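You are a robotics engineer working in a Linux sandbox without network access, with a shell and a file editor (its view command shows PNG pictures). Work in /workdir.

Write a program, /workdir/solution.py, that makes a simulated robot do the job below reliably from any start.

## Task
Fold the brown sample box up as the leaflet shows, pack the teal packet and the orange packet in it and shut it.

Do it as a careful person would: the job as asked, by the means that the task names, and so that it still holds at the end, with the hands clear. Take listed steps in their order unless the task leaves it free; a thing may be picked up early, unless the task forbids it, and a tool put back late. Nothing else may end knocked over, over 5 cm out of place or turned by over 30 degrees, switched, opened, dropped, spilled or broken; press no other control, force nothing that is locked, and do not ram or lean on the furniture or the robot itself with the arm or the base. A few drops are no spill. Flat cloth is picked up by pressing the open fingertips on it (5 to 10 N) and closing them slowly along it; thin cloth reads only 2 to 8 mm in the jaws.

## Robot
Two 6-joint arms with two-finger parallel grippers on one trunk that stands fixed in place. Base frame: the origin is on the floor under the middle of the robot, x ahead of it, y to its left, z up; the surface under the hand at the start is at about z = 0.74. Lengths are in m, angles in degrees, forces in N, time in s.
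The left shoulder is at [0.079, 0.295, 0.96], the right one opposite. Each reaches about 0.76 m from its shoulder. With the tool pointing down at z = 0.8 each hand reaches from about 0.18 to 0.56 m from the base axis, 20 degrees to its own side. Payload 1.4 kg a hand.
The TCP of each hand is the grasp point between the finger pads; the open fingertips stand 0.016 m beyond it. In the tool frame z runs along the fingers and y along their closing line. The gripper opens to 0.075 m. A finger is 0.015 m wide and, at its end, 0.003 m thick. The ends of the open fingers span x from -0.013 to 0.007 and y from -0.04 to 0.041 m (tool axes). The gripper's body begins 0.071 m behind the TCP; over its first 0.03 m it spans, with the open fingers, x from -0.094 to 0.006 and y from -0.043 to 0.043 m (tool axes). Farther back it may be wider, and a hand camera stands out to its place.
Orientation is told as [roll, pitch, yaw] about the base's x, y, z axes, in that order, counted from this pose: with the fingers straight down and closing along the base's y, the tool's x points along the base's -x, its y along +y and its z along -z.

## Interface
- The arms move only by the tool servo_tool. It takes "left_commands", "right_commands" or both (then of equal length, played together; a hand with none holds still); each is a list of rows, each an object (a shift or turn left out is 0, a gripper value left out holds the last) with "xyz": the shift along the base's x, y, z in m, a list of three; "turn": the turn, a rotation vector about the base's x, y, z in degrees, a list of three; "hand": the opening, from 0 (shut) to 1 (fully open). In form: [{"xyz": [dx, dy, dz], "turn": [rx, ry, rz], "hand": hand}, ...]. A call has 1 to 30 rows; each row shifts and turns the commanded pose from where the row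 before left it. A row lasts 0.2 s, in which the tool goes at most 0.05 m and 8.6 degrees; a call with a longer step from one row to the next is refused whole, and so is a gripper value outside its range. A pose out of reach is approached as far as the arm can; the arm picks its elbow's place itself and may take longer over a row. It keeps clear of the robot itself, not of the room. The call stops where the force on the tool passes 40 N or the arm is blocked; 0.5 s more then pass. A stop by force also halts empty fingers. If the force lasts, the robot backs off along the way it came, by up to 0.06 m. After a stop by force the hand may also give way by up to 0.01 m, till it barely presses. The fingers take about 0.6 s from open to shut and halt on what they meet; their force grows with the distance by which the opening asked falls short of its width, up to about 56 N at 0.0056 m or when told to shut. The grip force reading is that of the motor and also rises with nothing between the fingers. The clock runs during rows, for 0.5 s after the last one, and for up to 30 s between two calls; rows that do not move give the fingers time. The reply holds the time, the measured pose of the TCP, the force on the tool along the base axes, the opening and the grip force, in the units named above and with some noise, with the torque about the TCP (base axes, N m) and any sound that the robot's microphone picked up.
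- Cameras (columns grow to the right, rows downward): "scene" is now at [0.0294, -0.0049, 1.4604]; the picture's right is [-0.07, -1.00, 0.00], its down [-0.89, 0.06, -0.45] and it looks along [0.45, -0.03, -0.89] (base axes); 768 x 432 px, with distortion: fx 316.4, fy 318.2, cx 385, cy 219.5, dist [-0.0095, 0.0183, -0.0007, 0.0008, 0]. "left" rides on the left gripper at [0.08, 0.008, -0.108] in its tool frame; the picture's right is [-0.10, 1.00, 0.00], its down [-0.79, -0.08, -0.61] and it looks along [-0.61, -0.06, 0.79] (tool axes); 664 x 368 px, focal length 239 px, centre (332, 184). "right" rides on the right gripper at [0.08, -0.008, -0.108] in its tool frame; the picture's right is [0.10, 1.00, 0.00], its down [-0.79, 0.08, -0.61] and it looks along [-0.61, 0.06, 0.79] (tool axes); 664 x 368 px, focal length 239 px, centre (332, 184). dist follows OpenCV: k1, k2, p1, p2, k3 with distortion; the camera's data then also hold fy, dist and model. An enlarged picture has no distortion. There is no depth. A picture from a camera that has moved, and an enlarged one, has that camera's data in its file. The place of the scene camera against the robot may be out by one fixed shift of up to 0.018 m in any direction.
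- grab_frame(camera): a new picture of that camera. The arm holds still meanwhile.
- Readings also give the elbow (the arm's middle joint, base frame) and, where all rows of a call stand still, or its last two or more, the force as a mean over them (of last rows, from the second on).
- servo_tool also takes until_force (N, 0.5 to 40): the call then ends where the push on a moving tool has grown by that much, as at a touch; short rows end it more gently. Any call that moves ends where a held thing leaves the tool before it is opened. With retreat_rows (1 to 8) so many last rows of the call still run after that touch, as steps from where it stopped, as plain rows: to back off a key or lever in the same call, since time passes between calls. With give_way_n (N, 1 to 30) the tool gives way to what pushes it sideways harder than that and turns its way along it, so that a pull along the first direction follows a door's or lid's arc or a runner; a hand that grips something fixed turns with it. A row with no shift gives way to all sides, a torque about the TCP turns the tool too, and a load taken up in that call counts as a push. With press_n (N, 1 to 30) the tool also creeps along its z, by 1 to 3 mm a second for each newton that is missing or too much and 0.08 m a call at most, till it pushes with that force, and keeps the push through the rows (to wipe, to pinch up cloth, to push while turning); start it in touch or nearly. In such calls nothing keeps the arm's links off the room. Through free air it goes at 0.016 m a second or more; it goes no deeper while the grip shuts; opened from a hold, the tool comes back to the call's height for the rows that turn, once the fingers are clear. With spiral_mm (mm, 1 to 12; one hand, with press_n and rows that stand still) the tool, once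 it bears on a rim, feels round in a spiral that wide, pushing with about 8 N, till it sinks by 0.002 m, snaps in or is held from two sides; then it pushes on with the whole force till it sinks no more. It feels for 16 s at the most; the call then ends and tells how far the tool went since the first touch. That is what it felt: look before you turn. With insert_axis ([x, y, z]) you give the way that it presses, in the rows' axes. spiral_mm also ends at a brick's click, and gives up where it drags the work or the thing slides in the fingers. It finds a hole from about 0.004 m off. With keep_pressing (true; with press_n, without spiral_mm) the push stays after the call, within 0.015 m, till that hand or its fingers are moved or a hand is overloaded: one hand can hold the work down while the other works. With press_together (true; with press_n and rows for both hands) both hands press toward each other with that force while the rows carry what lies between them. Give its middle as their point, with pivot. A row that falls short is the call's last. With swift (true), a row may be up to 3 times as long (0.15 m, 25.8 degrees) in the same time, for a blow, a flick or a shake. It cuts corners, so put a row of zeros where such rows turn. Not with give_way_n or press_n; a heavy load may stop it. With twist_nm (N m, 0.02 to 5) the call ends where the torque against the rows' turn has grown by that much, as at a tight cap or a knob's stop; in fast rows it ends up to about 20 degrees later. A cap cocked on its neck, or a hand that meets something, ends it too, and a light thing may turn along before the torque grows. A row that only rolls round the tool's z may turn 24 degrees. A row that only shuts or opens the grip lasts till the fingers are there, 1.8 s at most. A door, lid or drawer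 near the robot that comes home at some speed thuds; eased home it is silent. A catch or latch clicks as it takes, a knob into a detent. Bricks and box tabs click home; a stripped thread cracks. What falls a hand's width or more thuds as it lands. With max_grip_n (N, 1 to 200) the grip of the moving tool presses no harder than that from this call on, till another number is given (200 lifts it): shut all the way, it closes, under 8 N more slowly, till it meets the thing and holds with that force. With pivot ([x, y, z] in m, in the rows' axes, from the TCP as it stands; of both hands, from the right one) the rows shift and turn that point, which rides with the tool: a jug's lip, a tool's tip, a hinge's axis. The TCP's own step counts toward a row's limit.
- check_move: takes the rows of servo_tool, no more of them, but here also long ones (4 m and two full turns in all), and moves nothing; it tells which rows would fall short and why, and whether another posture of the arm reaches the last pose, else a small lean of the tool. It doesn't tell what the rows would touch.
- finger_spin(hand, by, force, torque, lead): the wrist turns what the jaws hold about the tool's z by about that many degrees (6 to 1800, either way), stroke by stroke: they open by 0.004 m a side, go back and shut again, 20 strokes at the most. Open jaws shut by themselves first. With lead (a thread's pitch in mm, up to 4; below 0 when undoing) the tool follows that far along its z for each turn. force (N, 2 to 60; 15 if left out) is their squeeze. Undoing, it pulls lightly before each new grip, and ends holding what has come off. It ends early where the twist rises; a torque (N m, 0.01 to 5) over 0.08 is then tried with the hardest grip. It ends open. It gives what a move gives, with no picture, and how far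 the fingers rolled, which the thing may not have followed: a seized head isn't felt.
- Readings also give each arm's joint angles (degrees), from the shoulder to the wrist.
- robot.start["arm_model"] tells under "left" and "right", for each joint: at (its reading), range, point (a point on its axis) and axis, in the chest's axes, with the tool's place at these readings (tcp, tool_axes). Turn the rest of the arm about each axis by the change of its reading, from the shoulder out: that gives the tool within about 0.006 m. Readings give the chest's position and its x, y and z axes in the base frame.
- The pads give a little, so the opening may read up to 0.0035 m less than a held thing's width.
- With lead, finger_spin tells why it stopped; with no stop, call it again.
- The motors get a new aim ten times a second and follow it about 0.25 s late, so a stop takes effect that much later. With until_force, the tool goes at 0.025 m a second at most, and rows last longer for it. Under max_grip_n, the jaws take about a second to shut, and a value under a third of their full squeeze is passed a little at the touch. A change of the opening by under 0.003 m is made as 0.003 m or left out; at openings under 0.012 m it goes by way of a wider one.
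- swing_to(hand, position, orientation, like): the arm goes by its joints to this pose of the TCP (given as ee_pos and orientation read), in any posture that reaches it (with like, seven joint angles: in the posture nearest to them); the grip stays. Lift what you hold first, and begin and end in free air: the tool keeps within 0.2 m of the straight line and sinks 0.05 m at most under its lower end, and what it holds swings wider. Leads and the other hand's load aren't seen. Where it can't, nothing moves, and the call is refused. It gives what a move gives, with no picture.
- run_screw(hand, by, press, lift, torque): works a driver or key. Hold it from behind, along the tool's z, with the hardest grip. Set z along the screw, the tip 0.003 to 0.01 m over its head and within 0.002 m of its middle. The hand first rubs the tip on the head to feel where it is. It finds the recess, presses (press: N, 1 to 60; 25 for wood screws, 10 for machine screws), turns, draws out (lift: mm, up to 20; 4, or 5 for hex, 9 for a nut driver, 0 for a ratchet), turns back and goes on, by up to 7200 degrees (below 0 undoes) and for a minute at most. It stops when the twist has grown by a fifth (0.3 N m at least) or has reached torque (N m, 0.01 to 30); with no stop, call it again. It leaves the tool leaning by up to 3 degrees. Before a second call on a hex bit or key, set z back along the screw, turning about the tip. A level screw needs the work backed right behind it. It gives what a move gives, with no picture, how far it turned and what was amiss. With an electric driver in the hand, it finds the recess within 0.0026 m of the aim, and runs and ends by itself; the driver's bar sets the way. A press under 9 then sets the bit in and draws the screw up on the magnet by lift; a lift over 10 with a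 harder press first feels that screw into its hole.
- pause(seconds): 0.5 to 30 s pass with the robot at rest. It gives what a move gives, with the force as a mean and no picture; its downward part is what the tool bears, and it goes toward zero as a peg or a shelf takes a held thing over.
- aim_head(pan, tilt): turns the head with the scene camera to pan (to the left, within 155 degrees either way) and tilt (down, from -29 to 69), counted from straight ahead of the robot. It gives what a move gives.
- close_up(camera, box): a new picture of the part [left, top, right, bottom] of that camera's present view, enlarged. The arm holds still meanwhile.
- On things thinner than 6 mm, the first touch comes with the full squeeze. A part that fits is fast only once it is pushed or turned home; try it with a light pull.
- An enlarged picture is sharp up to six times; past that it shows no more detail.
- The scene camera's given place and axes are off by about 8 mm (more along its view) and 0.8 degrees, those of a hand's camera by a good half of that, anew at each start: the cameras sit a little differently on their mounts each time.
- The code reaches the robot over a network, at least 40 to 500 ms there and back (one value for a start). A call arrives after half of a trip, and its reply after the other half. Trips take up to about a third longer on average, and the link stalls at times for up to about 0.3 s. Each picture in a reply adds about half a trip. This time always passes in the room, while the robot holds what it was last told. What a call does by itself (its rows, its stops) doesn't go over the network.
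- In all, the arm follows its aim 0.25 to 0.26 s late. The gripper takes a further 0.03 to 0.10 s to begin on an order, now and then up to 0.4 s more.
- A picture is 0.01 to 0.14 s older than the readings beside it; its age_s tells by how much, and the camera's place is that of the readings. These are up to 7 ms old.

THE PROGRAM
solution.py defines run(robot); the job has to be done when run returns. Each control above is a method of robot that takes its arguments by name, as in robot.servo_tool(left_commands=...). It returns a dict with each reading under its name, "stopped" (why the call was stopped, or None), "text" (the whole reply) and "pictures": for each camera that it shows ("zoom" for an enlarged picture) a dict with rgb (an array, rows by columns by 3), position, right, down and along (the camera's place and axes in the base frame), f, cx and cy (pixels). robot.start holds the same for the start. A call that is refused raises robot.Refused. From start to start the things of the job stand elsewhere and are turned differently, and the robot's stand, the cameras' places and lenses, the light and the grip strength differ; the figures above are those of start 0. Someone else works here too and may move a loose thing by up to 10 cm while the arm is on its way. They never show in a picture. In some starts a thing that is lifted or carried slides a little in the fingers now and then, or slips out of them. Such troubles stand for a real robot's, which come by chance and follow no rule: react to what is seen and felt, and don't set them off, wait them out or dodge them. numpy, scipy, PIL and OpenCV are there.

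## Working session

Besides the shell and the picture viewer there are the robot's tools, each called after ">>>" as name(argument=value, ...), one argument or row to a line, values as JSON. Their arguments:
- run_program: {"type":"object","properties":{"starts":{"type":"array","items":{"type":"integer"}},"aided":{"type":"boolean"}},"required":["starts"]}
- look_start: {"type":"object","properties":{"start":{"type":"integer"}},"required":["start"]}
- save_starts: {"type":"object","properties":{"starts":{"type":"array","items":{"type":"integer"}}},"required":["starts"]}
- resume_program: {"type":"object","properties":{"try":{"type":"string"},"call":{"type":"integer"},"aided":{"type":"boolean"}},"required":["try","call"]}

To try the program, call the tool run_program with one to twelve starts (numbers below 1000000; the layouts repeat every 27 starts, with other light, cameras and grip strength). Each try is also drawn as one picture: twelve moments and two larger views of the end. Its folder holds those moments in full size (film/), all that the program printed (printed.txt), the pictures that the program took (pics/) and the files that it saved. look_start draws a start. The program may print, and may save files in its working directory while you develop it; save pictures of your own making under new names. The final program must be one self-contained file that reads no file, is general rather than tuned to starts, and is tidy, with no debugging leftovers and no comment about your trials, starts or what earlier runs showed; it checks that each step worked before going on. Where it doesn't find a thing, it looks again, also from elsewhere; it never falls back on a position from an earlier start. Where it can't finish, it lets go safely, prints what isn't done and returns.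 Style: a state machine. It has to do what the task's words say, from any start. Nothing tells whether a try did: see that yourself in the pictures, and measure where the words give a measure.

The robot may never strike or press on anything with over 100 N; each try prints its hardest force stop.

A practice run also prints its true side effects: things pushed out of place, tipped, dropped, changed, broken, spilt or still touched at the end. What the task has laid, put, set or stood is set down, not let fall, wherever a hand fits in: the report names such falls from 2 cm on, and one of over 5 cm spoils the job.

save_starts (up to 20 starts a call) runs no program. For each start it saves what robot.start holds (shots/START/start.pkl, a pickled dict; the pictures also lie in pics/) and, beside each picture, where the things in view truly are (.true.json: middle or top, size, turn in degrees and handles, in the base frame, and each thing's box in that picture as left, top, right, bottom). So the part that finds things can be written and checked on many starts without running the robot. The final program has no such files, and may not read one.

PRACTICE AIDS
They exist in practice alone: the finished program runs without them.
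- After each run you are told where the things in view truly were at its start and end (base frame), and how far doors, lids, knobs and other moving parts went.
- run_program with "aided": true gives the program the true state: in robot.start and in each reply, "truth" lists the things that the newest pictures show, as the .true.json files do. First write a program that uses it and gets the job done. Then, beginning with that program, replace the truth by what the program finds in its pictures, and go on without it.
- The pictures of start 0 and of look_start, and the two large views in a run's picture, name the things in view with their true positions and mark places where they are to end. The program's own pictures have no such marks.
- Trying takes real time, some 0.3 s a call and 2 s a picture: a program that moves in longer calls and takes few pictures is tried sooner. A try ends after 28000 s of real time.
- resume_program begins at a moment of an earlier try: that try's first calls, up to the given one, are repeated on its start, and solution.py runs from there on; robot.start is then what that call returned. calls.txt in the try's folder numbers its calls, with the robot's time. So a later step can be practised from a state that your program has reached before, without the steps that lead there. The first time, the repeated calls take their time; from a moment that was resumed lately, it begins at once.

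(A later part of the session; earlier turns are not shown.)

```bash
cd /workdir && sed -n 73,240p runs/089_start51/log.txt | grep -v hist | cut -c1-190
```

```text
=== 390 t=842 real=1069 lock_front (419,33) yaw 179.1 s+=85 fe+=92 be+=90 s-=84 fe-=89 be-=90 f=48
 [390] carry to [0.42  0.039] 165
 [390] pinch right side+ (23, 0, 0, -1)
 [395] look m=0.53/209 moved 3,0 err 3.8 7.7 0.7 be-=83/90 r[-1,-3,,0]
 [407] look m=0.51/216 moved 5,0 err 4.3 10.8 0.6 be-=83/90 r[0,1,1]
 [413] look m=0.45/536 moved 1,0 err 3.5 9.8 0.8 be-=83/90 l[-1,-1,-1] r[0,1,1]
 [424] L [0 0] l [  21 -182   66] [  22 -183   67] [85, 92, 48, 1, 1] [ 0  0 -2] 0
 [425] L [0 0] l [  22 -184   26] [  23 -183   27] [85, 92, 48, 1, 1] [-1  0  2] 0
 [426] L [0 0] l [  22 -183   27] [  22 -182   27] [85, 92, 48, 1, 1] [ 2 -1  1] 0
 [427] L [0 0] l [  22 -170   49] [  22 -169   48] [85, 92, 48, 1, 1] [ 0 -1 -3] 0
 [428] L [0 0] l [  22 -152   64] [  22 -150   64] [85, 92, 54, 1, 1] [ 0 -2 -4] 0
 [429] L [0 0] l [  22 -130   76] [  22 -127   75] [85, 92, 68, 2, 2] [ 1 -2 -2] 0
 [430] L [0 0] l [  21 -105   83] [  23 -103   81] [85, 92, 80, 3, 3] [ 0 -1 -3] 0
 [431] L [0 0] l [ 23 -80  83] [ 23 -78  83] [85, 92, 91, 7, 6] [ 8 -3  1] 0
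 [432] L [0 0] l [ 23 -78  82] [ 22 -67  83] [85, 92, 91, 8, 6] [ 5 -4  2] 0
 [433] L [0 0] l [ 23 -73  81] [ 21 -57  83] [84, 98, 91, 13, 10] [ 5 -5  1] 0
 [434] L [0 0] l [ 23 -64  77] [ 21 -45  78] [84, 106, 92, 27, 12] [ 7 -7  3] 0
 [435] L [0 0] l [ 22 -54  69] [ 20 -36  69] [84, 106, 92, 52, 12] [ 6 -6  3] 0
 [436] L [0 0] l [ 19 -48  63] [ 20 -33  59] [84, 106, 92, 64, 11] [ 0 -2  5] 0
 [437] L [0 0] l [ 19 -48  60] [ 23 -38  54] [84, 106, 92, 64, 16] [-3  0  4] 0
 [438] L [0 0] l [ 19 -48  55] [ 27 -40  43] [84, 105, 92, 61, 29] [-1  1  8] 0
 [439] L [0 0] l [ 19 -48  53] [ 30 -41  37] [85, 104, 91, 56, 38] [ 1 -1 11] 0
 [440] L [0 0] l [ 13 -44  48] [ 32 -44  23] [85, 103, 91, 49, 53] [ 3  0 14] 0
 [441] L [0 0] l [ 10 -44  45] [ 40 -50  16] [86, 102, 91, 46, 60] [ 2  0 12] 0
 [442] L [0 0] l [ 26 -45  32] [ 49 -55  11] [87, 90, 86, 64, 61] [-4  4  2] 0
 [443] L [0 0] l [ 30 -48  32] [ 43 -60  20] [86, 90, 86, 64, 63] [ 2  3 -2] 0
 [444] L [0 0] l [ 26 -50  24] [ 35 -62  16] [86, 89, 87, 65, 72] [6 0 4] 0
 [445] L [0 0] l [ 24 -50  27] [ 30 -62  20] [86, 89, 87, 65, 70] [5 0 3] 0
 [445] insist [ 2. -1. -1.] lead 15 (417,31) yaw 163.9 s+=86 fe+=89 be+=90 s-=86 fe-=89 be-=90 f=87 t=65 i=70
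 [447] L [0 0] l [ 23 -47  24] [ 22 -47  22] [87, 91, 89, 66, 77] [ 7 -4  5] 0
 [447] insist [1. 0. 2.] lead 0 (417,31) yaw 163.9 s+=87 fe+=91 be+=90 s-=87 fe-=91 be-=90 f=89 t=66 i=77
 [449] L [0 0] l [ 21 -50  18] [ 22 -49  14] [88, 92, 91, 68, 89] [ 3 -1  9] 0
 [449] insist [-1. -1.  4.] lead 0 (417,31) yaw 163.9 s+=88 fe+=92 be+=90 s-=88 fe-=92 be-=90 f=91 t=68 i=89
   !! 451 servo_tool ['stopped in row 2 (left hand): the held thing left the tool; the comman']
 [453] squeezed 0.0095 0.0097 2.9 [90.5, 67.3, 112.4]
 [456] squeezed 0.0 0.0089 29.1 [90.5, 66.5, 113.3]
 [461] look m=0.54/336 moved 3,0 err 4.1 10.4 0.9 t=82/66 i=98/114 l[3,3,2] r[-3,,1,,2]
 [468] bear 10 [3.5, 0.2, 10.6] [-57. -68.  45.] (417,27) yaw 163.8 be+=90 be-=90
 [470] squeezed 0.013 0.013 1.0 [90.3, 69.7, 106.1]
 [472] squeezed 0.0095 0.0092 8.1 [90.5, 69.0, 111.0]
 [474] squeezed 0.0 0.0089 26.9 [90.5, 69.0, 111.0]
 [475] bear 15 [-7.8, -1.4, 18.1] [-57. -68.  43.] (418,26) yaw 164.3 be+=90 be-=90
 [477] squeezed 0.013 0.0127 0.0 [90.3, 71.2, 107.5]
   !! 478 servo_tool ['stopped in row 2 (left hand): the held thing left the tool; the comman']
 [480] squeezed 0.0095 0.0097 2.5 [90.2, 72.2, 107.9]
 [482] squeezed 0.0 0.0089 31.3 [90.4, 72.0, 108.2]
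   !! 483 servo_tool ['stopped in row 10 (right hand): the arm was blocked; the commanded pos']
TROUBLE [484] lock_front: a move was cut short (stopped in row 10 (right hand): the arm was blocked; the commanded pose is now the measured one) ['press_tabs', 'new', 'bear_down', 'new', 'dr
     l err [ 2.6  0.6 -1.4] [-0.2 -0.6  0.7] w 0.0089 F [-0.8, 2.8, 2.2]
     r err [0. 0. 0.] [0. 0. 0.] w 0.0 F [3.0, 0.5, 0.0]
lock_front: a move was cut short (stopped in row 10 (right hand): the arm was blocked; the commanded pose is now the measured one)
=== 484 t=982 real=1299 recover (418,25) yaw 165.0 be+=90 be-=90
 [498] look m=0.50/723 moved 0,0 err 4.1 10.7 0.9 fe-=86/90 f=93/90 t=92/71 i=88/108 l[,1,,4,-1] r[-1,,1,,0]
=== 498 t=1009 real=1330 lock_front (417,14) yaw 165.4 be+=90 be-=89
 [498] carry to [0.46  0.039] -180
 [498] pinch right side+ (23, 0, 0, -1)
 [503] look m=0.56/227 moved 0,0 err 4.3 10.8 0.8 t=82/71 i=98/108 r[-1,,1,,1]
 [518] look m=0.59/204 moved 2,0 err 3.8 9.1 0.6 t=82/71 i=98/108 r[-1,,0,-1]
 [524] look m=0.49/512 moved 1,0 err 4.0 10.0 0.9 t=82/71 i=98/108 l[,0,,3,-1] r[-1,,2,,2]
 [535] L [0 0] l [-23 -50  94] [-22 -50  94] [88, 90, 90, 70, 108] [6 0 0] 0
 [536] L [0 0] l [-19 -49  55] [-21 -49  55] [88, 90, 90, 70, 108] [-6  0  1] 0
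 [537] L [0 0] l [-27 -38  58] [-25 -37  57] [88, 90, 90, 70, 108] [ 4 -2  1] 0
 [538] L [0 0] l [-15 -38  51] [-19 -35  56] [88, 90, 90, 70, 108] [-9  1 -1] 0
 [539] L [-1  1] l [-24 -36  65] [-27 -34  64] [88, 90, 90, 70, 108] [16 -4  1] 3
 [540] L [-1  0] l [-24 -37  56] [-25 -35  55] [88, 90, 90, 70, 108] [ 0 -1  2] 0
 [541] L [-1  0] l [-26 -33  51] [-22 -30  50] [88, 90, 90, 70, 108] [ 2 -2  0] 1
 [542] L [-1  0] l [-24 -31  45] [-18 -28  43] [88, 90, 90, 70, 108] [ 7 -5  0] 1
 [542] insist [-2.  0.  1.] lead 5 (459,29) yaw 179.4 tilt 1 be+=90 be-=89
 [544] L [-1  1] l [-26 -48  30] [-22 -50  27] [88, 90, 90, 70, 109] [ 3 -2  1] 0
 [545] L [-1  1] l [-13 -54  20] [-17 -52  23] [88, 90, 90, 70, 109] [-12   4  -2] 0
 [546] L [-1  1] l [-30 -45  33] [-25 -48  30] [88, 90, 90, 70, 109] [10 -5  1] 0
 [547] L [-1  1] l [-12 -54  20] [-17 -53  24] [88, 90, 90, 70, 109] [-11   4  -1] 0
 [547] insist [10. -4. -7.] lead 7 (460,29) yaw 179.5 be+=90 be-=89
 [549] L [-2  1] l [-24 -48  25] [-22 -47  22] [88, 90, 90, 69, 109] [ 9 -5  0] 0
 [549] insist [-2. -1.  3.] lead 0 (460,29) yaw 179.3 be+=90 be-=89
 [551] L [-2  1] l [-22 -53  11] [-22 -49  14] [88, 90, 89, 59, 100] [-4  2  1] 0
 [551] insist [ 0. -4. -3.] lead 0 (460,29) yaw 179.3 be+=90 be-=89
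 [554] squeezed 0.0095 0.0095 3.4 [90.4, 64.6, 115.2]
 [557] squeezed 0.0 0.0089 32.6 [90.5, 64.2, 115.5]
 [563] look m=0.46/193 moved 5,0 err 3.9 9.8 1.1 t=82/63 i=98/116 l[,0,-1,,0] r[-1,,0,-1]
   !! 568 servo_tool ['stopped in row 17 (right hand): the arm was blocked; the commanded pos']
TROUBLE [569] lock_front: a move was cut short (stopped in row 17 (right hand): the arm was blocked; the commanded pose is now the measured one) ['press_tabs', 'new', 'bear_down', 'new', 'dr
     l err [-0.8  5.8  3.8] [ 0.6  0.7 -0. ] w 0.0086 F [11.4, -4.4, 3.4]
     r err [0. 0. 0.] [0. 0. 0.] w 0.0 F [-0.2, 0.1, -0.7]
lock_front: a move was cut short (stopped in row 17 (right hand): the arm was blocked; the commanded pose is now the measured one)
=== 569 t=1139 real=1522 recover (460,25) yaw 179.0 be+=90 be-=89
 [584] look m=0.52/669 moved 0,0 err 3.6 10.5 1.0 f=52/53 t=56/41 i=55/69 l[0,3,1] r[-1,,0,,0]
=== 584 t=1171 real=1564 lock_front (462,27) yaw 178.9 s+=85 fe+=88 be+=90 s-=84 fe-=88 be-=89 f=53 t=41 i=69
 [584] carry to [0.46  0.039] -150
 [584] pinch right side+ (23, 0, 15, -1)
 [590] look m=0.59/259 moved 1,0 err 2.8 10.8 1.2 t=56/41 i=55/69 r[-2,-2,,1]
   ?? settle right left 1.2mm 0.4deg [-0.  -0.1  0.  -0.3 -0.   0.1] elbow 83.0
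 [606] look m=0.59/320 moved 4,1 err 3.3 10.5 0.8 t=56/41 i=55/69 r[,0,,2,-1]
 [612] look m=0.51/517 moved 0,0 err 3.3 10.3 0.9 t=56/41 i=55/69 l[,1,,2,-1] r[-1,,2,,1]
 [623] L [0 0] l [ -1 -67  78] [  0 -68  78] [84, 88, 53, 41, 69] [ 1 -2  0] 0
 [624] L [1 6] l [  2 -77  40] [  1 -69  37] [84, 88, 19, 46, 69] [-3 -3  5] 0
 [625] L [1 7] l [  2 -78  27] [ -1 -59  34] [84, 88, 4, 46, 69] [  7 -11   4] 0
 [626] L [0 9] l [  1 -73  37] [ -2 -51  43] [84, 88, 15, 46, 69] [ 2 -8  0] 0
 [627] L [-1 14] l [  4 -63  46] [ -2 -38  53] [84, 88, 26, 48, 69] [-1 -6  1] 0
 [628] L [-1 14] l [ -1 -45  64] [ -6 -26  61] [84, 90, 54, 49, 65] [  8 -10   6] 0
 [629] L [-1 14] l [ -2 -36  70] [ -5 -31  51] [84, 95, 68, 51, 58] [ 2 -4 11] 0
 [630] L [-1 14] l [ -2 -36  71] [ -3 -39  42] [84, 98, 69, 55, 53] [-5 -2 11] 0
 [631] L [-1 14] l [ -3 -36  71] [ -1 -46  32] [84, 98, 70, 59, 49] [-1 -3 13] 0
 [632] L [-1 14] l [ -2 -28  73] [  1 -41  26] [87, 107, 79, 60, 47] [-3 -3 14] 0
 [633] L [-1 14] l [ -2 -20  74] [  3 -46  15] [86, 94, 91, 59, 54] [ 0 -2 16] 0
 [634] L [-1 14] l [ -2 -21  75] [  4 -51  15] [86, 94, 91, 59, 55] [-2  2 11] 0
 [635] L [-1 14] l [ -3 -23  75] [  4 -54  16] [86, 94, 90, 59, 56] [-3  2 11] 0
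 [636] L [-1 14] l [  5 -50  14] [  5 -53  11] [85, 93, 45, 42, 60] [ 6 -5  3] 0
 [637] L [-1 14] l [  5 -48  20] [  4 -48  21] [85, 93, 45, 42, 60] [-6  4 -5] 0
 [638] L [-1 14] l [  3 -44  29] [  2 -42  32] [85, 93, 46, 42, 60] [ 1 -2 -3] 1
 [639] L [-1 14] l [  2 -40  40] [  0 -37  43] [85, 93, 50, 42, 60] [ 1 -2 -2] 4
 [640] L [-1 15] l [  1 -32  46] [ -1 -29  46] [85, 93, 60, 42, 60] [ 8 -9  0] 7
 [640] insist [ 1. -1.  2.] lead 3 (466,21) yaw -153.0 tilt 7 s+=85 fe+=93 be+=90 s-=84 fe-=90 be-=89 f=60 t=42 i=60 b=7
 [642] L [-1 14] l [  0 -46  30] [  0 -50  27] [89, 92, 63, 25, 95] [ 6 -7  1] 2
 [642] insist [-0.  4.  3.] lead 0 (465,21) yaw -152.9 tilt 2 be+=90 be-=89 b=2
 [644] L [-1 14] l [  1 -46  26] [  0 -47  22] [90, 94, 64, 25, 96] [ 7 -9  2] 0
 [644] insist [1. 1. 4.] lead 0 (465,21) yaw -152.8 be+=90 be-=89
 [646] L [-1 14] l [ -1 -45  25] [  0 -49  14] [90, 93, 64, 26, 96] [-5  5  5] 0
 [647] L [-1 14] l [ -2 -46  24] [  0 -49   2] [90, 93, 64, 26, 96] [-1  2  9] 0
 [648] L [-1 14] l [ -1 -46  21] [  0 -49 -10] [90, 92, 64, 26, 96] [-4  2 10] 0
 [649] L [-1 14] l [  0 -47   7] [  0 -49 -19] [90, 88, 61, 31, 90] [-3  3 10] 0
 [649] insist [ 0.  2. -7.] lead 33 (465,21) yaw -152.7 s+=90 fe+=88 be+=90 s-=90 fe-=88 be-=89 f=61 t=31 i=90
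 [652] squeezed 0.0095 0.0459 28.2 [60.2, 24.2, 97.2]
 [655] squeezed 0.0095 0.0459 27.9 [58.0, 24.0, 97.3]
 [658] squeezed 0.0095 0.0459 27.8 [56.3, 23.8, 97.3]
 [661] squeezed 0.0 0.0459 27.6 [60.0, 23.7, 97.5]
TROUBLE [661] lock_front: the inner wall did not fold down ['pinch_walls']
     l err [ 0.1 -0.6  6.6] [-1.1  0.  -1.3] w 0.0459 F [-1.3, 0.0, 3.2]
     r err [ 6.1 -5.1 23.4] [ 0.8 -0.9 -0.7] w 0.0 F [2.3, -0.3, 6.8]
lock_front: the inner wall did not fold down
=== 661 t=1292 real=1746 recover (465,22) yaw -152.7 tilt 2 be+=90 be-=89 b=2
 [675] look m=0.54/683 moved 0,0 err 3.8 10.8 1.2 f=46/47 t=51/33 i=53/70 l[,1,,2,-1] r[-1,-2,,1]
=== 675 t=1322 real=1775 lock_front (466,21) yaw -152.6 s+=85 fe+=92 be+=90 s-=84 fe-=90 be-=89 f=47 t=33 i=70
 [681] look m=0.48/459 moved 0,0 err 3.6 10.7 1.3 t=51/33 i=53/70 l[,0,,2,-1] r[-1,,2,,2]
 [691] L [0 0] l [-22 -69  74] [-22 -70  74] [85, 92, 47, 33, 70] [ 3 -4  1] 0
 [692] L [0 0] l [-20 -72  34] [-22 -71  34] [85, 92, 46, 38, 70] [ 1 -1  3] 0
 [693] L [0 0] l [-24 -64  43] [-23 -63  43] [85, 92, 46, 38, 70] [ 1 -2 -5] 0
 [694] L [0 0] l [-23 -58  50] [-21 -55  51] [85, 92, 52, 38, 70] [-1  0 -4] 1
 [695] L [0 0] l [-21 -50  55] [-20 -43  57] [85, 92, 59, 38, 70] [ 3 -5  0] 4
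 [696] L [0 0] l [-21 -40  54] [-22 -30  59] [85, 92, 77, 38, 70] [  7 -10   1] 3
 [697] L [0 0] l [-21 -35  51] [-23 -23  56] [85, 92, 77, 38, 70] [ 5 -9  0] 5
 [698] L [0 0] l [-21 -32  48] [-23 -20  49] [85, 92, 77, 38, 70] [ 4 -9 -1] 6
 [698] insist [ 1. -1.  4.] lead 12 (466,21) yaw -152.4 tilt 6 s+=85 fe+=92 be+=90 s-=84 fe-=90 be-=89 f=77 t=38 i=70 b=4 l=2
 [700] L [-1  0] l [-22 -45  31] [-22 -50  27] [86, 89, 83, 29, 96] [ 6 -8  0] 1
 [701] L [0 0] l [-25 -47  27] [-21 -55  23] [87, 89, 83, 32, 95] [-5  8 -1] 0
 [701] insist [-3.  3.  0.] lead 7 (466,21) yaw -152.5 be+=90 be-=89
   !! 702 servo_tool ['stopped in row 1 (left hand): the held thing left the tool; the comman']
 [704] L [0 1] l [-23 -48  28] [-22 -47  22] [86, 89, 87, 50, 89] [ 7 -9  1] 0
 [705] L [0 1] l [-23 -47  24] [-22 -47  15] [86, 89, 87, 51, 90] [ 3 -5  3] 0
 [705] insist [-1. -0.  2.] lead 7 (466,20) yaw -152.6 s+=86 fe+=89 be+=90 s-=86 fe-=90 be-=89 f=87 t=51 i=90
 [707] L [0 1] l [-24 -50  20] [-22 -49  14] [87, 89, 88, 55, 98] [-2  3 -1] 0
 [708] L [0 1] l [-24 -50  13] [-22 -49   7] [87, 90, 89, 57, 101] [ 0 -1  3] 0
 [708] insist [-2. -1. -1.] lead 7 (466,20) yaw -152.6 be+=90 be-=89
 [711] squeezed 0.0095 0.0092 5.9 [90.5, 63.4, 116.3]
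 [714] squeezed 0.0 0.0086 35.1 [90.5, 63.2, 116.5]
 [720] look m=0.44/231 moved 5,0 err 4.1 10.2 1.1 t=82/62 i=98/117 l[1,0,0] r[,0,,0,-1]
   !! 727 servo_tool ['stopped in row 15 (right hand): the arm was blocked; the commanded pos']
TROUBLE [728] lock_front: a move was cut short (stopped in row 15 (right hand): the arm was blocked; the commanded pose is now the measured one) ['press_tabs', 'new', 'bear_down', 'new', 'dr
     l err [0.5 4.5 7.7] [ 1.   0.1 -0.2] w 0.0084 F [5.1, -0.1, 7.4]
     r err [0. 0. 0.] [0. 0. 0.] w 0.0 F [0.0, -0.2, -0.7]
lock_front: a move was cut short (stopped in row 15 (right hand): the arm was blocked; the commanded pose is now the measured one)
=== 728 t=1410 real=1898 recover (468,17) yaw -152.7 be+=90 be-=89
```

```bash
cd /workdir && sed -n 254,380p runs/089_start46/log.txt | grep -v hist | cut -c1-190
```

```text
=== 972 t=2018 real=2589 pack (382,-35) yaw -45.5 b=37 l=36 fl=52 w+=99 w-=104
 [975] carry to [ 0.42  -0.023] 165
 [975] pinch left side- (29, 0, 30, -1)
 [980] look m=0.52/240 moved 1,0 err 3.3 7.2 0.7 s-=94/90 w+=104/99 l[0,0,0]
   ?? settle left left 2.1mm 0.2deg [-0.   0.2 -0.5  0.1 -0.  -0. ] elbow 91.0
 [1000] look m=0.50/495 moved 6,0 err 4.0 8.0 0.3 w+=104/99 l[-3,-2,,0]
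 [1021] lifted left 0.0473 7.0
 [1026] look m=0.53/394 moved 0,0 err 3.9 7.8 0.2 w+=104/99 l[-1,,1,-1]
 [1039] look m=0.53/389 moved 0,0 err 3.9 8.2 0.3 w+=104/99 l[,0,,0,-1]
 [1042] set down orange at [-29.   6.  11.] yaw 0 tilt 0 seen [-0.024  0.008  0.02 ] grip [0]
=== 1042 t=2146 real=2711 shut (420,-27) yaw 164.0 b=37 l=35 fl=52 w+=99 w-=103
 [1049] look m=0.56/631 moved 0,0 err 3.9 8.5 0.5 w+=104/99 l[,1,-2,,0] r[,1,-1,,2]
 [1050] S [0 0 0] 0 tilt 0 [37, 35, 52, 99, 103] r[  3 176  57][ 3  0 -2] l[  0 -91  44][ 0 -1 -2]
 [1055] S [0 0 0] 0 tilt 0 [37, 35, 52, 99, 103] r[  0 148  40][0 0 1] l[ -2 -69  35][-2 -2 -1]
 [1056] S [ 0 -6  0] 0 tilt 0 [51, 37, 52, 99, 103] r[ -2 111  52][-2 -1  2] l[ -2 -69  35][-2 -2 -1]
 [1057] S [ 0 -6  0] 0 tilt 0 [68, 45, 52, 99, 103] r[-1 83 57][-1  0  2] l[ -2 -69  35][-2 -2 -1]
 [1058] S [ 0 -6  0] 0 tilt 0 [87, 51, 52, 99, 103] r[-1 53 52][-1  0  3] l[ -2 -69  35][-2 -2 -1]
 [1059] S [ 0 -6  0] 0 tilt 0 [90, 55, 52, 99, 103] r[ 0 43 59][0 1 1] l[ -2 -69  35][-2 -2 -1]
 [1061] held 60 (422,-21) yaw 164.4 b=90 l=54 fl=52 w+=99 w-=103
 [1062] S [ 0 -6  0] 0 tilt 0 [90, 54, 52, 99, 103] r[-2 40 62][-2 -2  4] l[ -1 -98  44][-1  2 -2]
 [1064] S [-1 -8  0] 0 tilt 0 [90, 54, 52, 99, 103] r[-2 40 63][-2 -2  5] l[  -2 -108   79][-2 -4 -1]
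 [1068] look m=0.54/451 moved 7,0 err 3.5 7.6 0.8 b=89/90 l=56/54 w+=104/99 l[0,3,3] r[-2,-1,-2]
 [1069] S [ 0 -8  0] 0 tilt 0 [90, 53, 52, 99, 103] r[ 2 49 59][-2 -1  5] l[  -1 -105   78][-1 -1 -2]
 [1072] look m=0.54/455 moved 0,0 err 3.6 7.8 0.8 b=89/90 l=56/53 w+=104/99 l[-1,-3,,0] r[1,0,2]
 [1073] S [ 0 -8  0] 0 tilt 0 [89, 54, 68, 99, 103] r[-1 47 63][-2 -2  5] l[ -3 -73  60][-3 -5  0]
 [1074] S [ 0 -8  0] 0 tilt 0 [89, 54, 74, 99, 103] r[-1 47 63][-2 -2  5] l[ -3 -64  56][ -3 -11   0]
 [1075] S [-1 -9  0] 0 tilt 0 [90, 51, 76, 99, 103] r[-1 48 65][-2 -1  7] l[ -2 -61  61][ -2 -19   0]
 [1076] S [-1 -9  0] 0 tilt 0 [90, 50, 80, 99, 103] r[-1 48 65][-2 -1  7] l[ -2 -59  60][ -2 -22  -3]
 [1077] S [-1 -9  0] 0 tilt 0 [90, 48, 84, 99, 103] r[-1 48 66][-2 -1  8] l[ -2 -57  61][ -2 -24  -4]
 [1077] insist [-2. -4.  5.] lead 21 (423,-18) yaw 164.3 b=90 l=48 fl=84 w+=99 w-=103
 [1080] look m=0.51/409 moved 1,0 err 3.2 7.7 1.0 b=89/90 l=51/47 fl=84/85 w+=104/99 l[,2,,6,-1] r[-2,-2,-1]
 [1081] S [ -2 -23   0] 1 tilt 0 [90, 42, 106, 99, 103] r[ 1 41 68][ 1  4 10] l[ -4 -64  61][ -2 -22  -2]
 [1082] S [ -2 -28   0] 2 tilt 0 [90, 44, 116, 99, 103] r[ 0 35 66][ 0 -2 20] l[ -4 -64  60][ -2 -22  -3]
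 [1083] S [ -3 -33   0] 2 tilt 0 [90, 48, 132, 99, 103] r[-2 28 61][-2 -9 26] l[ -4 -63  61][ -2 -21  -2]
 [1084] S [ -3 -33   0] 2 tilt 0 [90, 48, 132, 99, 103] r[-2 28 61][-2 -9 29] l[ -4 -64  60][ -2 -22  -3]
 [1084] insist [-3. -8.  3.] lead 26 (431,4) yaw 166.1 b=90 l=48 fl=132 w+=99 w-=103
 [1085] S [ -3 -33   0] 1 tilt 0 [88, 53, 137, 99, 103] r[-2 28 59][-2 -9 27] l[ -4 -57  55][ -4 -22  -6]
 [1085] insist [-4. -2.  4.] lead 21 (432,4) yaw 165.6 b=88 l=53 fl=137 w+=99 w-=103
 [1088] look m=0.52/404 moved 24,1 err 3.0 7.8 1.0 b=87/88 l=56/53 fl=117/137 w+=104/99 l[-1,-3,,1] r[1,0,3]
 [1089] S [ -6 -43   0] 1 tilt 0 [91, 54, 133, 99, 103] r[-4 35 64][-4  1 41] l[ -5 -38  54][-10 -36  -9]
 [1090] S [ -7 -43   0] 1 tilt 0 [91, 58, 128, 99, 103] r[-4 33 60][-4 -1 49] l[ -5 -44  51][-10 -42 -12]
 [1091] S [ -7 -44   0] 1 tilt 0 [91, 59, 127, 99, 103] r[-4 32 59][-4 -2 55] l[ -6 -46  50][-11 -44 -13]
 [1091] insist [-5. -1.  9.] lead 45 (438,13) yaw 165.0 b=91 l=59 fl=127 w+=99 w-=103
 [1092] S [ -7 -46   0] 1 tilt 0 [91, 68, 139, 99, 103] r[-6 25 50][-6 -9 46] l[ -6 -50  52][ -6 -14  -6]
 [1093] S [ -8 -48   0] 2 tilt 0 [91, 69, 140, 99, 103] r[-7 23 49][ -7 -11  45] l[ -5 -53  53][ -5 -11  -2]
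 [1094] S [ -8 -48   0] 2 tilt 0 [91, 69, 140, 99, 103] r[-7 23 49][ -7 -11  45] l[ -6 -54  53][-6 -8 -1]
 [1095] S [ -8 -48   0] 2 tilt 0 [91, 69, 140, 99, 103] r[-7 22 49][ -7 -12  45] l[ -6 -54  53][-6 -5  1]
 [1095] insist [-6.  1.  4.] lead 7 (440,18) yaw 166.0 b=91 l=69 fl=140 w+=99 w-=103
 [1098] look m=0.52/411 moved 16,1 err 3.0 7.7 1.2 b=88/91 l=73/69 fl=117/140 w+=104/99 l[2,4,1] r[-4,-3,-1]
 [1099] S [-10 -55   0] 2 tilt 0 [91, 69, 140, 99, 103] r[ 0 35 46][ 0  1 42] l[ -4 -53  52][ -7 -12   1]
 [1100] S [-10 -55   0] 2 tilt 0 [91, 69, 140, 99, 103] r[ 0 35 47][ 0  1 40] l[ -4 -53  52][ -7 -12   1]
 [1100] insist [-1.  2. -2.] lead 41 (444,24) yaw 166.6 b=91 l=69 fl=140 w+=99 w-=103
 [1101] S [-10 -62   0] 2 tilt 0 [91, 69, 140, 99, 103] r[-1 29 47][-1 -5 40] l[ -4 -59  53][ -4 -10   1]
 [1101] insist [-4. -4.  3.] lead 7 (446,30) yaw 166.2 b=91 l=69 fl=140 w+=99 w-=103
 [1104] look m=0.52/409 moved 13,1 err 2.9 7.5 1.5 be+=90/94 be-=90/95 b=88/91 l=73/69 fl=138/140 w+=104/99 l[,0,-2,,2] r[1,0,2]
 [1105] S [-12 -69   0] 3 tilt 0 [91, 69, 140, 99, 103] r[-4 30 49][-4 -4 42] l[ -3 -46  54][ -7 -16   0]
 [1105] insist [-4. -2.  0.] lead 41 (450,36) yaw 167.2 b=91 l=69 fl=140 w+=99 w-=103
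 [1106] S [-12 -75   0] 3 tilt 0 [91, 69, 140, 99, 103] r[-5 24 49][ -5 -10  42] l[ -4 -55  54][-4 -6  2]
 [1106] insist [-3.  0.  4.] lead 7 (451,42) yaw 166.8 b=91 l=69 fl=140 w+=99 w-=103
 [1109] look m=0.55/384 moved 14,0 err 2.9 8.4 1.3 be-=90/95 b=90/91 l=71/69 fl=138/140 w+=104/99 l[2,2,0] r[-3,-2,,0]
 [1110] S [-11 -92   0] 4 tilt 0 [90, 84, 94, 99, 103] r[ 0 25 38][ 0 -8 13] l[  0 -99  72][ 0 -2 -2]
 [1111] S [-11 -92   0] 4 tilt 0 [91, 93, 88, 99, 103] r[ 0 25 31][ 0 -8 14] l[  0 -99  72][ 0 -2 -2]
 [1112] S [-11 -92   0] 4 tilt 0 [90, 93, 87, 99, 103] r[-1 25 33][-1 -8  7] l[  0 -99  72][ 0 -2 -2]
 [1113] S [-11 -92   0] 4 tilt 0 [88, 91, 88, 99, 103] r[ 0 27 37][ 0 -6  4] l[  0 -99  72][ 0 -2 -2]
 [1113] insist [-0. -6. -1.] lead 5 (455,59) yaw 167.8 b=88 l=91 fl=88 w+=99 w-=103
 [1114] S [-11 -93   0] 4 tilt 0 [72, 58, 84, 99, 103] r[ 2 47 92][ 2 -3  4] l[   1 -104   75][ 1 -2 -4]
 [1119] look m=0.45/537 moved 17,1 err 2.3 7.9 0.6 b=57/72 l=75/58 fl=56/84 w+=104/99 l[,0,-8,-3] r[-2,,0,,7]
TROUBLE [1119] shut: the lid has sprung open []
     l err [-0.4  2.1 -3.3] [ 1.  -0.3 -0.8] w 0.019 F [-8.2, -1.1, -0.5]
     r err [0.1 1.  1. ] [ 0.3 -0.   0.2] w 0.07 F [-4.7, -1.4, 1.5]
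shut: the lid has sprung open
=== 1119 t=2314 real=2975 recover (455,60) yaw 167.9 b=72 l=58 fl=84 w+=99 w-=103
 [1129] look m=0.59/530 moved 0,0 err 2.5 8.0 0.8 b=52/52 l=53/52 fl=85/84 l[-1,,1,,3] r[-1,-1,,1]
=== 1129 t=2348 real=3017 shut (455,59) yaw 167.9 b=52 l=52 fl=84 w+=99 w-=103
 [1134] look m=0.60/531 moved 0,0 err 2.7 8.2 0.9 l[1,1,3] r[-1,-1,-1]
 [1135] S [0 0 0] 0 tilt 0 [52, 52, 84, 99, 103] r[ -2 144  70][-2  0 -1] l[  1 -88  42][ 1  2 -4]
 [1140] S [0 0 0] 0 tilt 0 [52, 52, 84, 99, 103] r[  0 117  49][ 0  1 -2] l[ -1 -68  37][-1 -1  1]
 [1141] S [0 0 0] 0 tilt 0 [60, 53, 84, 99, 103] r[ -1 101  48][-1  0 -1] l[ -2 -68  37][-2 -1  1]
 [1142] S [0 0 0] 0 tilt 0 [78, 59, 84, 99, 103] r[-1 74 48][-1  1  0] l[ -1 -68  37][-1 -1  1]
 [1143] S [0 0 0] 0 tilt 0 [85, 64, 84, 99, 103] r[-2 53 52][-2  0  3] l[ -1 -68  37][-1 -1  1]
 [1145] S [0 0 0] 0 tilt 0 [86, 70, 84, 99, 103] r[ 1 41 58][ 1 -1  0] l[ -1 -68  37][-1 -1  1]
 [1147] held 60 (455,59) yaw 167.9 b=85 l=69 fl=84 w+=99 w-=103
 [1148] S [0 0 0] 0 tilt 0 [84, 69, 84, 99, 103] r[ 0 40 61][ 0 -2  3] l[  -3 -100   46][-3  0  0]
 [1150] S [ 0 -1  0] 0 tilt 0 [84, 69, 84, 99, 103] r[ 0 40 62][ 0 -2  4] l[ -4 -90  67][-4  0  4]
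 [1154] look m=0.57/381 moved 0,0 err 1.9 7.4 0.8 b=85/84 l=69/69 l[,0,-2,,0] r[-2,,0,,0]
 [1155] S [-1 -1  0] 0 tilt 0 [84, 69, 84, 99, 103] r[ 2 39 62][ 0 -2  3] l[ -1 -90  65][-1  0  2]
 [1158] look m=0.57/384 moved 0,0 err 1.9 7.6 0.8 b=85/84 l=69/69 l[-1,-1,,2] r[,0,-1,,0]
 [1159] S [-1 -1  0] 0 tilt 0 [84, 69, 86, 99, 103] r[ 0 39 62][ 0 -3  4] l[  0 -71  60][ 0 -3  0]
 [1160] S [-1 -1  0] 0 tilt 0 [84, 68, 100, 99, 103] r[ 0 39 62][ 0 -3  4] l[  2 -58  53][ 2 -5 -3]
 [1161] S [-1 -2  0] 0 tilt 0 [84, 68, 103, 99, 103] r[ 0 39 62][ 0 -3  4] l[  2 -56  54][  2 -10  -5]
 [1162] S [-1 -2  0] 0 tilt 0 [84, 68, 104, 99, 103] r[ 0 39 62][ 0 -3  4] l[  2 -55  54][  2 -13  -7]
 [1162] insist [ 2. -1. -2.] lead 11 (456,61) yaw 167.8 b=84 l=68 fl=104 w+=99 w-=103
 [1165] look m=0.56/350 moved 1,0 err 2.2 7.9 0.9 b=84/84 l=69/68 fl=102/104 l[,1,,3,-1] r[-2,,0,,0]
 [1166] S [-3 -2  0] 2 tilt 0 [86, 67, 107, 99, 103] r[-1 36 64][-1 -1  6] l[  0 -60  51][  2 -13  -6]
 [1167] S [-4 -3  0] 2 tilt 0 [89, 65, 112, 99, 103] r[-3 33 62][-3 -4 12] l[  0 -60  50][  2 -13  -7]
 [1168] S [-5 -3  0] 2 tilt 0 [90, 68, 116, 99, 103] r[-4 32 56][-4 -5 11] l[  0 -60  51][  2 -13  -6]
 [1168] insist [-4. -4. -1.] lead 13 (460,61) yaw 169.6 b=90 l=68 fl=116 w+=99 w-=103
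 [1169] S [-5 -3  0] 2 tilt 0 [90, 69, 124, 99, 103] r[-4 33 56][-4 -4 11] l[  0 -57  54][  0 -13  -3]
 [1169] insist [-0. -2.  2.] lead 11 (460,61) yaw 169.6 b=90 l=69 fl=124 w+=99 w-=103
 [1172] look m=0.57/340 moved 4,2 err 2.3 7.4 1.0 b=91/90 l=69/69 fl=123/123 l[-1,-2,,3] r[,0,-2,,0]
 [1173] S [-9 -6  0] 4 tilt 0 [90, 72, 127, 99, 103] r[-7 31 55][-7 -3 19] l[  1 -53  57][ -3 -16  -4]
 [1174] S [-10  -8   0] 4 tilt 0 [90, 72, 127, 99, 103] r[-8 29 54][-8 -5 25] l[  0 -55  57][ -4 -18  -4]
 [1175] S [-12 -10   0] 4 tilt 0 [90, 72, 126, 99, 103] r[-10  27  53][-10  -7  30] l[ -2 -57  57][ -6 -20  -4]
 [1176] S [-12 -10   0] 5 tilt 0 [90, 73, 126, 99, 103] r[-10  27  52][-10  -7  33] l[ -2 -58  57][ -6 -21  -4]
 [1176] insist [-10.  -6.   3.] lead 30 (469,66) yaw 172.5 b=90 l=73 fl=126 w+=99 w-=103
 [1177] S [-12 -10   0] 5 tilt 0 [90, 74, 130, 99, 103] r[-11  27  51][-11  -7  32] l[ -2 -59  57][ -2 -14   3]
 [1177] insist [-2. -3.  8.] lead 11 (469,66) yaw 172.5 b=90 l=74 fl=130 w+=99 w-=103
 [1180] look m=0.55/317 moved 10,3 err 2.0 7.4 0.9 b=91/90 l=74/74 fl=130/130 l[,1,,3,-1] r[-2,,0,,0]
 [1181] S [-15 -15   0] 5 tilt 0 [88, 92, 88, 99, 103] r[-4 31 38][-4 -2  7] l[  1 -97  73][ 1  0 -1]
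 [1182] S [-15 -15   0] 5 tilt 0 [90, 93, 87, 99, 103] r[-3 26 35][-3 -7 12] l[  1 -97  73][ 1  0 -1]
 [1183] S [-15 -15   0] 5 tilt 0 [90, 93, 87, 99, 103] r[-4 26 36][-4 -7  9] l[  1 -97  73][ 1  0 -1]
 [1184] S [-15 -15   0] 5 tilt 0 [90, 93, 87, 99, 103] r[-4 26 36][-4 -7  6] l[  1 -97  73][ 1  0 -1]
 [1185] S [-15 -15   0] 5 tilt 0 [89, 93, 87, 99, 103] r[-3 27 37][-3 -6  5] l[  1 -97  73][ 1  0 -1]
 [1185] insist [-3. -6. -1.] lead 6 (473,71) yaw 172.9 b=89 l=93 fl=87 w+=99 w-=103
 [1186] S [-15 -15   0] 5 tilt 0 [78, 59, 84, 99, 103] r[ 1 54 84][ 1  4 -4] l[  -1 -102   81][-1  0  2]
 [1190] look m=0.55/431 moved 7,0 err 2.3 7.7 1.0 l=56/59 fl=90/84 l[-1,-5,,2] r[-2,,2,,0]
TROUBLE [1190] shut: the lid has sprung open []
     l err [ 0.6 -0.1  1.9] [ 0.1 -0.1  0.2] w 0.019 F [1.8, -0.4, -2.0]
     r err [-0.1  0.7 -1.1] [-0.3  0.   0. ] w 0.07 F [-5.7, -3.3, -2.0]
shut: the lid has sprung open
=== 1190 t=2501 real=3254 recover (473,72) yaw 172.6 b=78 l=59 fl=84 w+=99 w-=103
```

```bash
cd /workdir && cat src/f_rig.py | sed -n 75,260p
```

```text
    if not found:
        raise Trouble(f"no free way for the {arm.name} arm")
    return min(found, key=len)


# ---------------------------------------------------------------- driving the robot

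STILL = {"xyz": [0, 0, 0], "turn": [0, 0, 0]}


class Rig:
    """The robot with its two arms and three cameras, in true coordinates."""

    def __init__(self, robot):
        self.robot = robot
        self.left, self.right = self.arms = Arm("left", robot.start), Arm("right", robot.start)
        self.head_mount = Pose()
        self.greys = {}
        self.clicks = 0

    def other(self, arm):
        return self.left if arm is self.right else self.right

    def call(self, name, **arguments):
        try:
            reply = getattr(self.robot, name)(**arguments)
        except self.robot.Refused as refusal:
            raise Trouble(f"{name} was refused: {refusal}") from None
        if "left_ee_pos" in reply:
            for arm in self.arms:
                arm.take(reply)
        self.clicks += sum(line.count("click") for line in reply["text"].splitlines() if line.startswith("heard"))
        return reply

    def play(self, rows, **options):
        """Run each arm's rows together."""
        patience = 10
        while any(rows.values()):
            count = min(30, max(map(len, rows.values())))
            reply = self.call("servo_tool", **options,
                              **{arm.name + "_commands": (own + [STILL] * count)[:count] for arm, own in rows.items()})
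            if reply["stopped"]:
                rows = self.after_stop(rows, reply["stopped"], patience)
            elif "out of reach" in reply["text"]:
                rows = self.after_shortfall(rows, reply["text"], patience)
            else:
                rows = {arm: own[count:] for arm, own in rows.items()}
                continue
            patience -= 1

    def after_stop(self, rows, why, patience):
        """The rows that go on, if all that happened is that card which was only being pushed left the fingers."""
        left = re.search(r"row (\d+) \((\w+) hand\): the held thing left", why)
        if left and patience and not getattr(self, left[2]).holds:
            return {arm: arm.rows_back(rows.get(arm, [])[int(left[1]) - 1:]) for arm in self.arms}
        for arm in self.arms:
            if arm in rows:
                arm.forget_aim()
            else:
                self.call("servo_tool", **{arm.name + "_commands": arm.rows_back([])})
        raise Trouble(f"a move was cut short ({why})")

    def after_shortfall(self, rows, text, patience):
        """The rows that go on, if a row was only just out of reach."""
        shorts = re.findall(r"(left|right) hand out of reach.*?row (\d+).*?short by ([\d.]+) m and ([\d.]+) degrees", text)
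        done = min((int(row) for _, row, _, _ in shorts), default=30)
        rows, slight = {arm: own[done:] for arm, own in rows.items()}, bool(shorts and patience)
        for name, _, distance, angle in shorts:
            arm = getattr(self, name)
            arm.fall_short(rows.get(arm, []), float(distance), float(angle))
            slight &= float(distance) < 0.012 and float(angle) < 6
        if slight:
            return rows
        for arm, rest in rows.items():
            arm.aim, arm.wanted = arm.aim_before(rest), arm.joints
        raise Trouble("a move led out of reach")

    def drive(self, paths, pace=1.0, openings=None):
        """Lead each arm along its path of joints, all ending together; pace 1 is about 0.15 m a second."""
        paths = {arm: np.vstack([arm.wanted, path]) for arm, path in paths.items()}
        lengths = {}
        for arm, path in paths.items():
            poses = [arm.pose_of(q) for q in path]
            strides = np.array([a.apart(b) for a, b in zip(poses, poses[1:])]) / [0.03, 6.0]
            strides = np.maximum(strides.max(1), np.abs(np.diff(path, axis=0)).max(1) / 7)
            lengths[arm] = np.cumsum([0, *(strides + 1e-6)])
        count = math.ceil(max(length[-1] for length in lengths.values()) / pace)
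        rows = {}
        for arm, path in paths.items():
            marks = np.linspace(0, lengths[arm][-1], count + 1)[1:]
            stations = np.column_stack([np.interp(marks, lengths[arm], joint) for joint in path.T])
            rows[arm] = [row for q in stations for row in arm.rows_to(q)]
            if openings and openings.get(arm, arm.opening) != arm.opening:
                widths = steps(arm.opening, openings[arm], 6 * MM)
                for row, width in zip(np.linspace(0, len(rows[arm]) - 1, len(widths)).astype(int), widths):
                    rows[arm][row]["hand"] = width / WIDE
                arm.opening = openings[arm]
        self.play(rows)

    def follow(self, arm, poses, pace=0.5):
        """Lead the tool in straight lines through the poses."""
        self.drive({arm: arm.path_through(poses)}, pace)

    def together(self, keys, pace=0.25):
        """Lead each tool straight to its pose and opening."""
        self.drive({arm: arm.path_through([pose]) for arm, (pose, _) in keys.items()}, pace,
                   {arm: opening for arm, (_, opening) in keys.items()})

    def settle(self, arm, within=1.0 * MM):
        """Take out what the arm, in free air, has fallen short of its goal."""
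        for tolerance in [within] * 4 + [within + 2 * MM] * 4:
            distance, angle = arm.pose.apart(arm.goal)
            if distance < tolerance and angle < 700 * tolerance:
                break
            arm.learn_lag()
            self.play({arm: arm.rows_to(arm.wanted)})

    def insist(self, arm, poses, ways=np.eye(3), most=0.03, within=2.5 * MM, lead=np.zeros(3)):
        """Get through the poses against what resists in these directions; returns the lead that the aim then has."""
        ways = np.array(ways)
        for pose in poses:
            for _ in range(4):
                self.drive({arm: arm.path_through([pose + lead], most + 0.015)}, 0.3)
                short, before = ways @ (pose.p - arm.pose.p) @ ways, lead
                lead = capped(lead + capped(1.2 * short, 0.012), most)
                if np.linalg.norm(short) < within or np.linalg.norm(lead - before) < 2 * MM:
                    break
        return before

    def bear_down(self, arm, force):
        """Press straight down with fingertips that touch, aiming each joint ahead by what it gives under that force."""
        levers = np.degrees(arm.play_of(arm.pose([0, 0, TIP]))[2])
        self.drive({arm: [bounded(arm.joints - np.degrees(force * levers / STIFFNESS))]}, 0.15)

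    def grip(self, arm, opening, **options):
        arm.opening, arm.holds = opening, False
        self.play({arm: [{**STILL, "hand": opening / WIDE}, STILL]}, **options)

    def hold(self, arm, force, width, tolerance):
        """Shut the fingers; tells whether they now hold something of that width."""
        self.grip(arm, 0.0, max_grip_n=force)
        arm.holds = abs(arm.width - width) < tolerance
        return arm.holds

    def squeeze(self, arm, opening, force):
        """Close the fingers on something that gives, till they have come to rest."""
        self.grip(arm, opening, max_grip_n=force)
        for _ in range(6):
            before = arm.width
            self.wait(1)
            if before - arm.width < 0.3 * MM:
                break

    def wait(self, seconds):
        for part in np.diff(steps(0, seconds, 30)):
            self.call("pause", seconds=float(part))

    def swing(self, arm, joints):
        """Go by the robot's own joint move, which also sets what the motors are told."""
        pose = arm.chain(joints)[3]
        orientation = Rotation.from_matrix(pose.R @ np.diag([-1.0, 1.0, -1.0])).as_euler("xyz", degrees=True)
        self.call("swing_to", hand=arm.name, position=pose.p.tolist(), orientation=orientation.tolist())
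        arm.aim, arm.wanted, arm.way = pose, joints, np.zeros(6)

    def view(self, camera, box=None):
        """A new picture with its camera put in its true place."""
        if box is None:
            picture = self.call("grab_frame", camera=camera)["pictures"][camera]
        else:
            picture = self.call("close_up", camera=camera, box=[int(v) for v in box])["pictures"]["zoom"]
        view = View(picture, self.greys.get(camera, (0.0, 0.05)))
        self.greys.setdefault(camera, view.grey)
        view.arm = next((arm for arm in self.arms if arm.name == camera), None)
        view.given = view.arm.read.inverse() @ view.camera if view.arm else view.camera
        view.joints = view.arm.joints if view.arm else None
        view.place(self.camera_of(view))
        if view.arm:
            view.play = view.arm.play_of(view.position)
        own = len(FINGER) * 2 + 1
        view.hide_behind([TRUNK] + [body for arm in self.arms
                                    for body in arm.bodies(arm.joints, arm.width)[:own if arm is view.arm else None]])
        return view

    def camera_of(self, view):
        if view.arm is None:
            return view.given @ self.head_mount
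```

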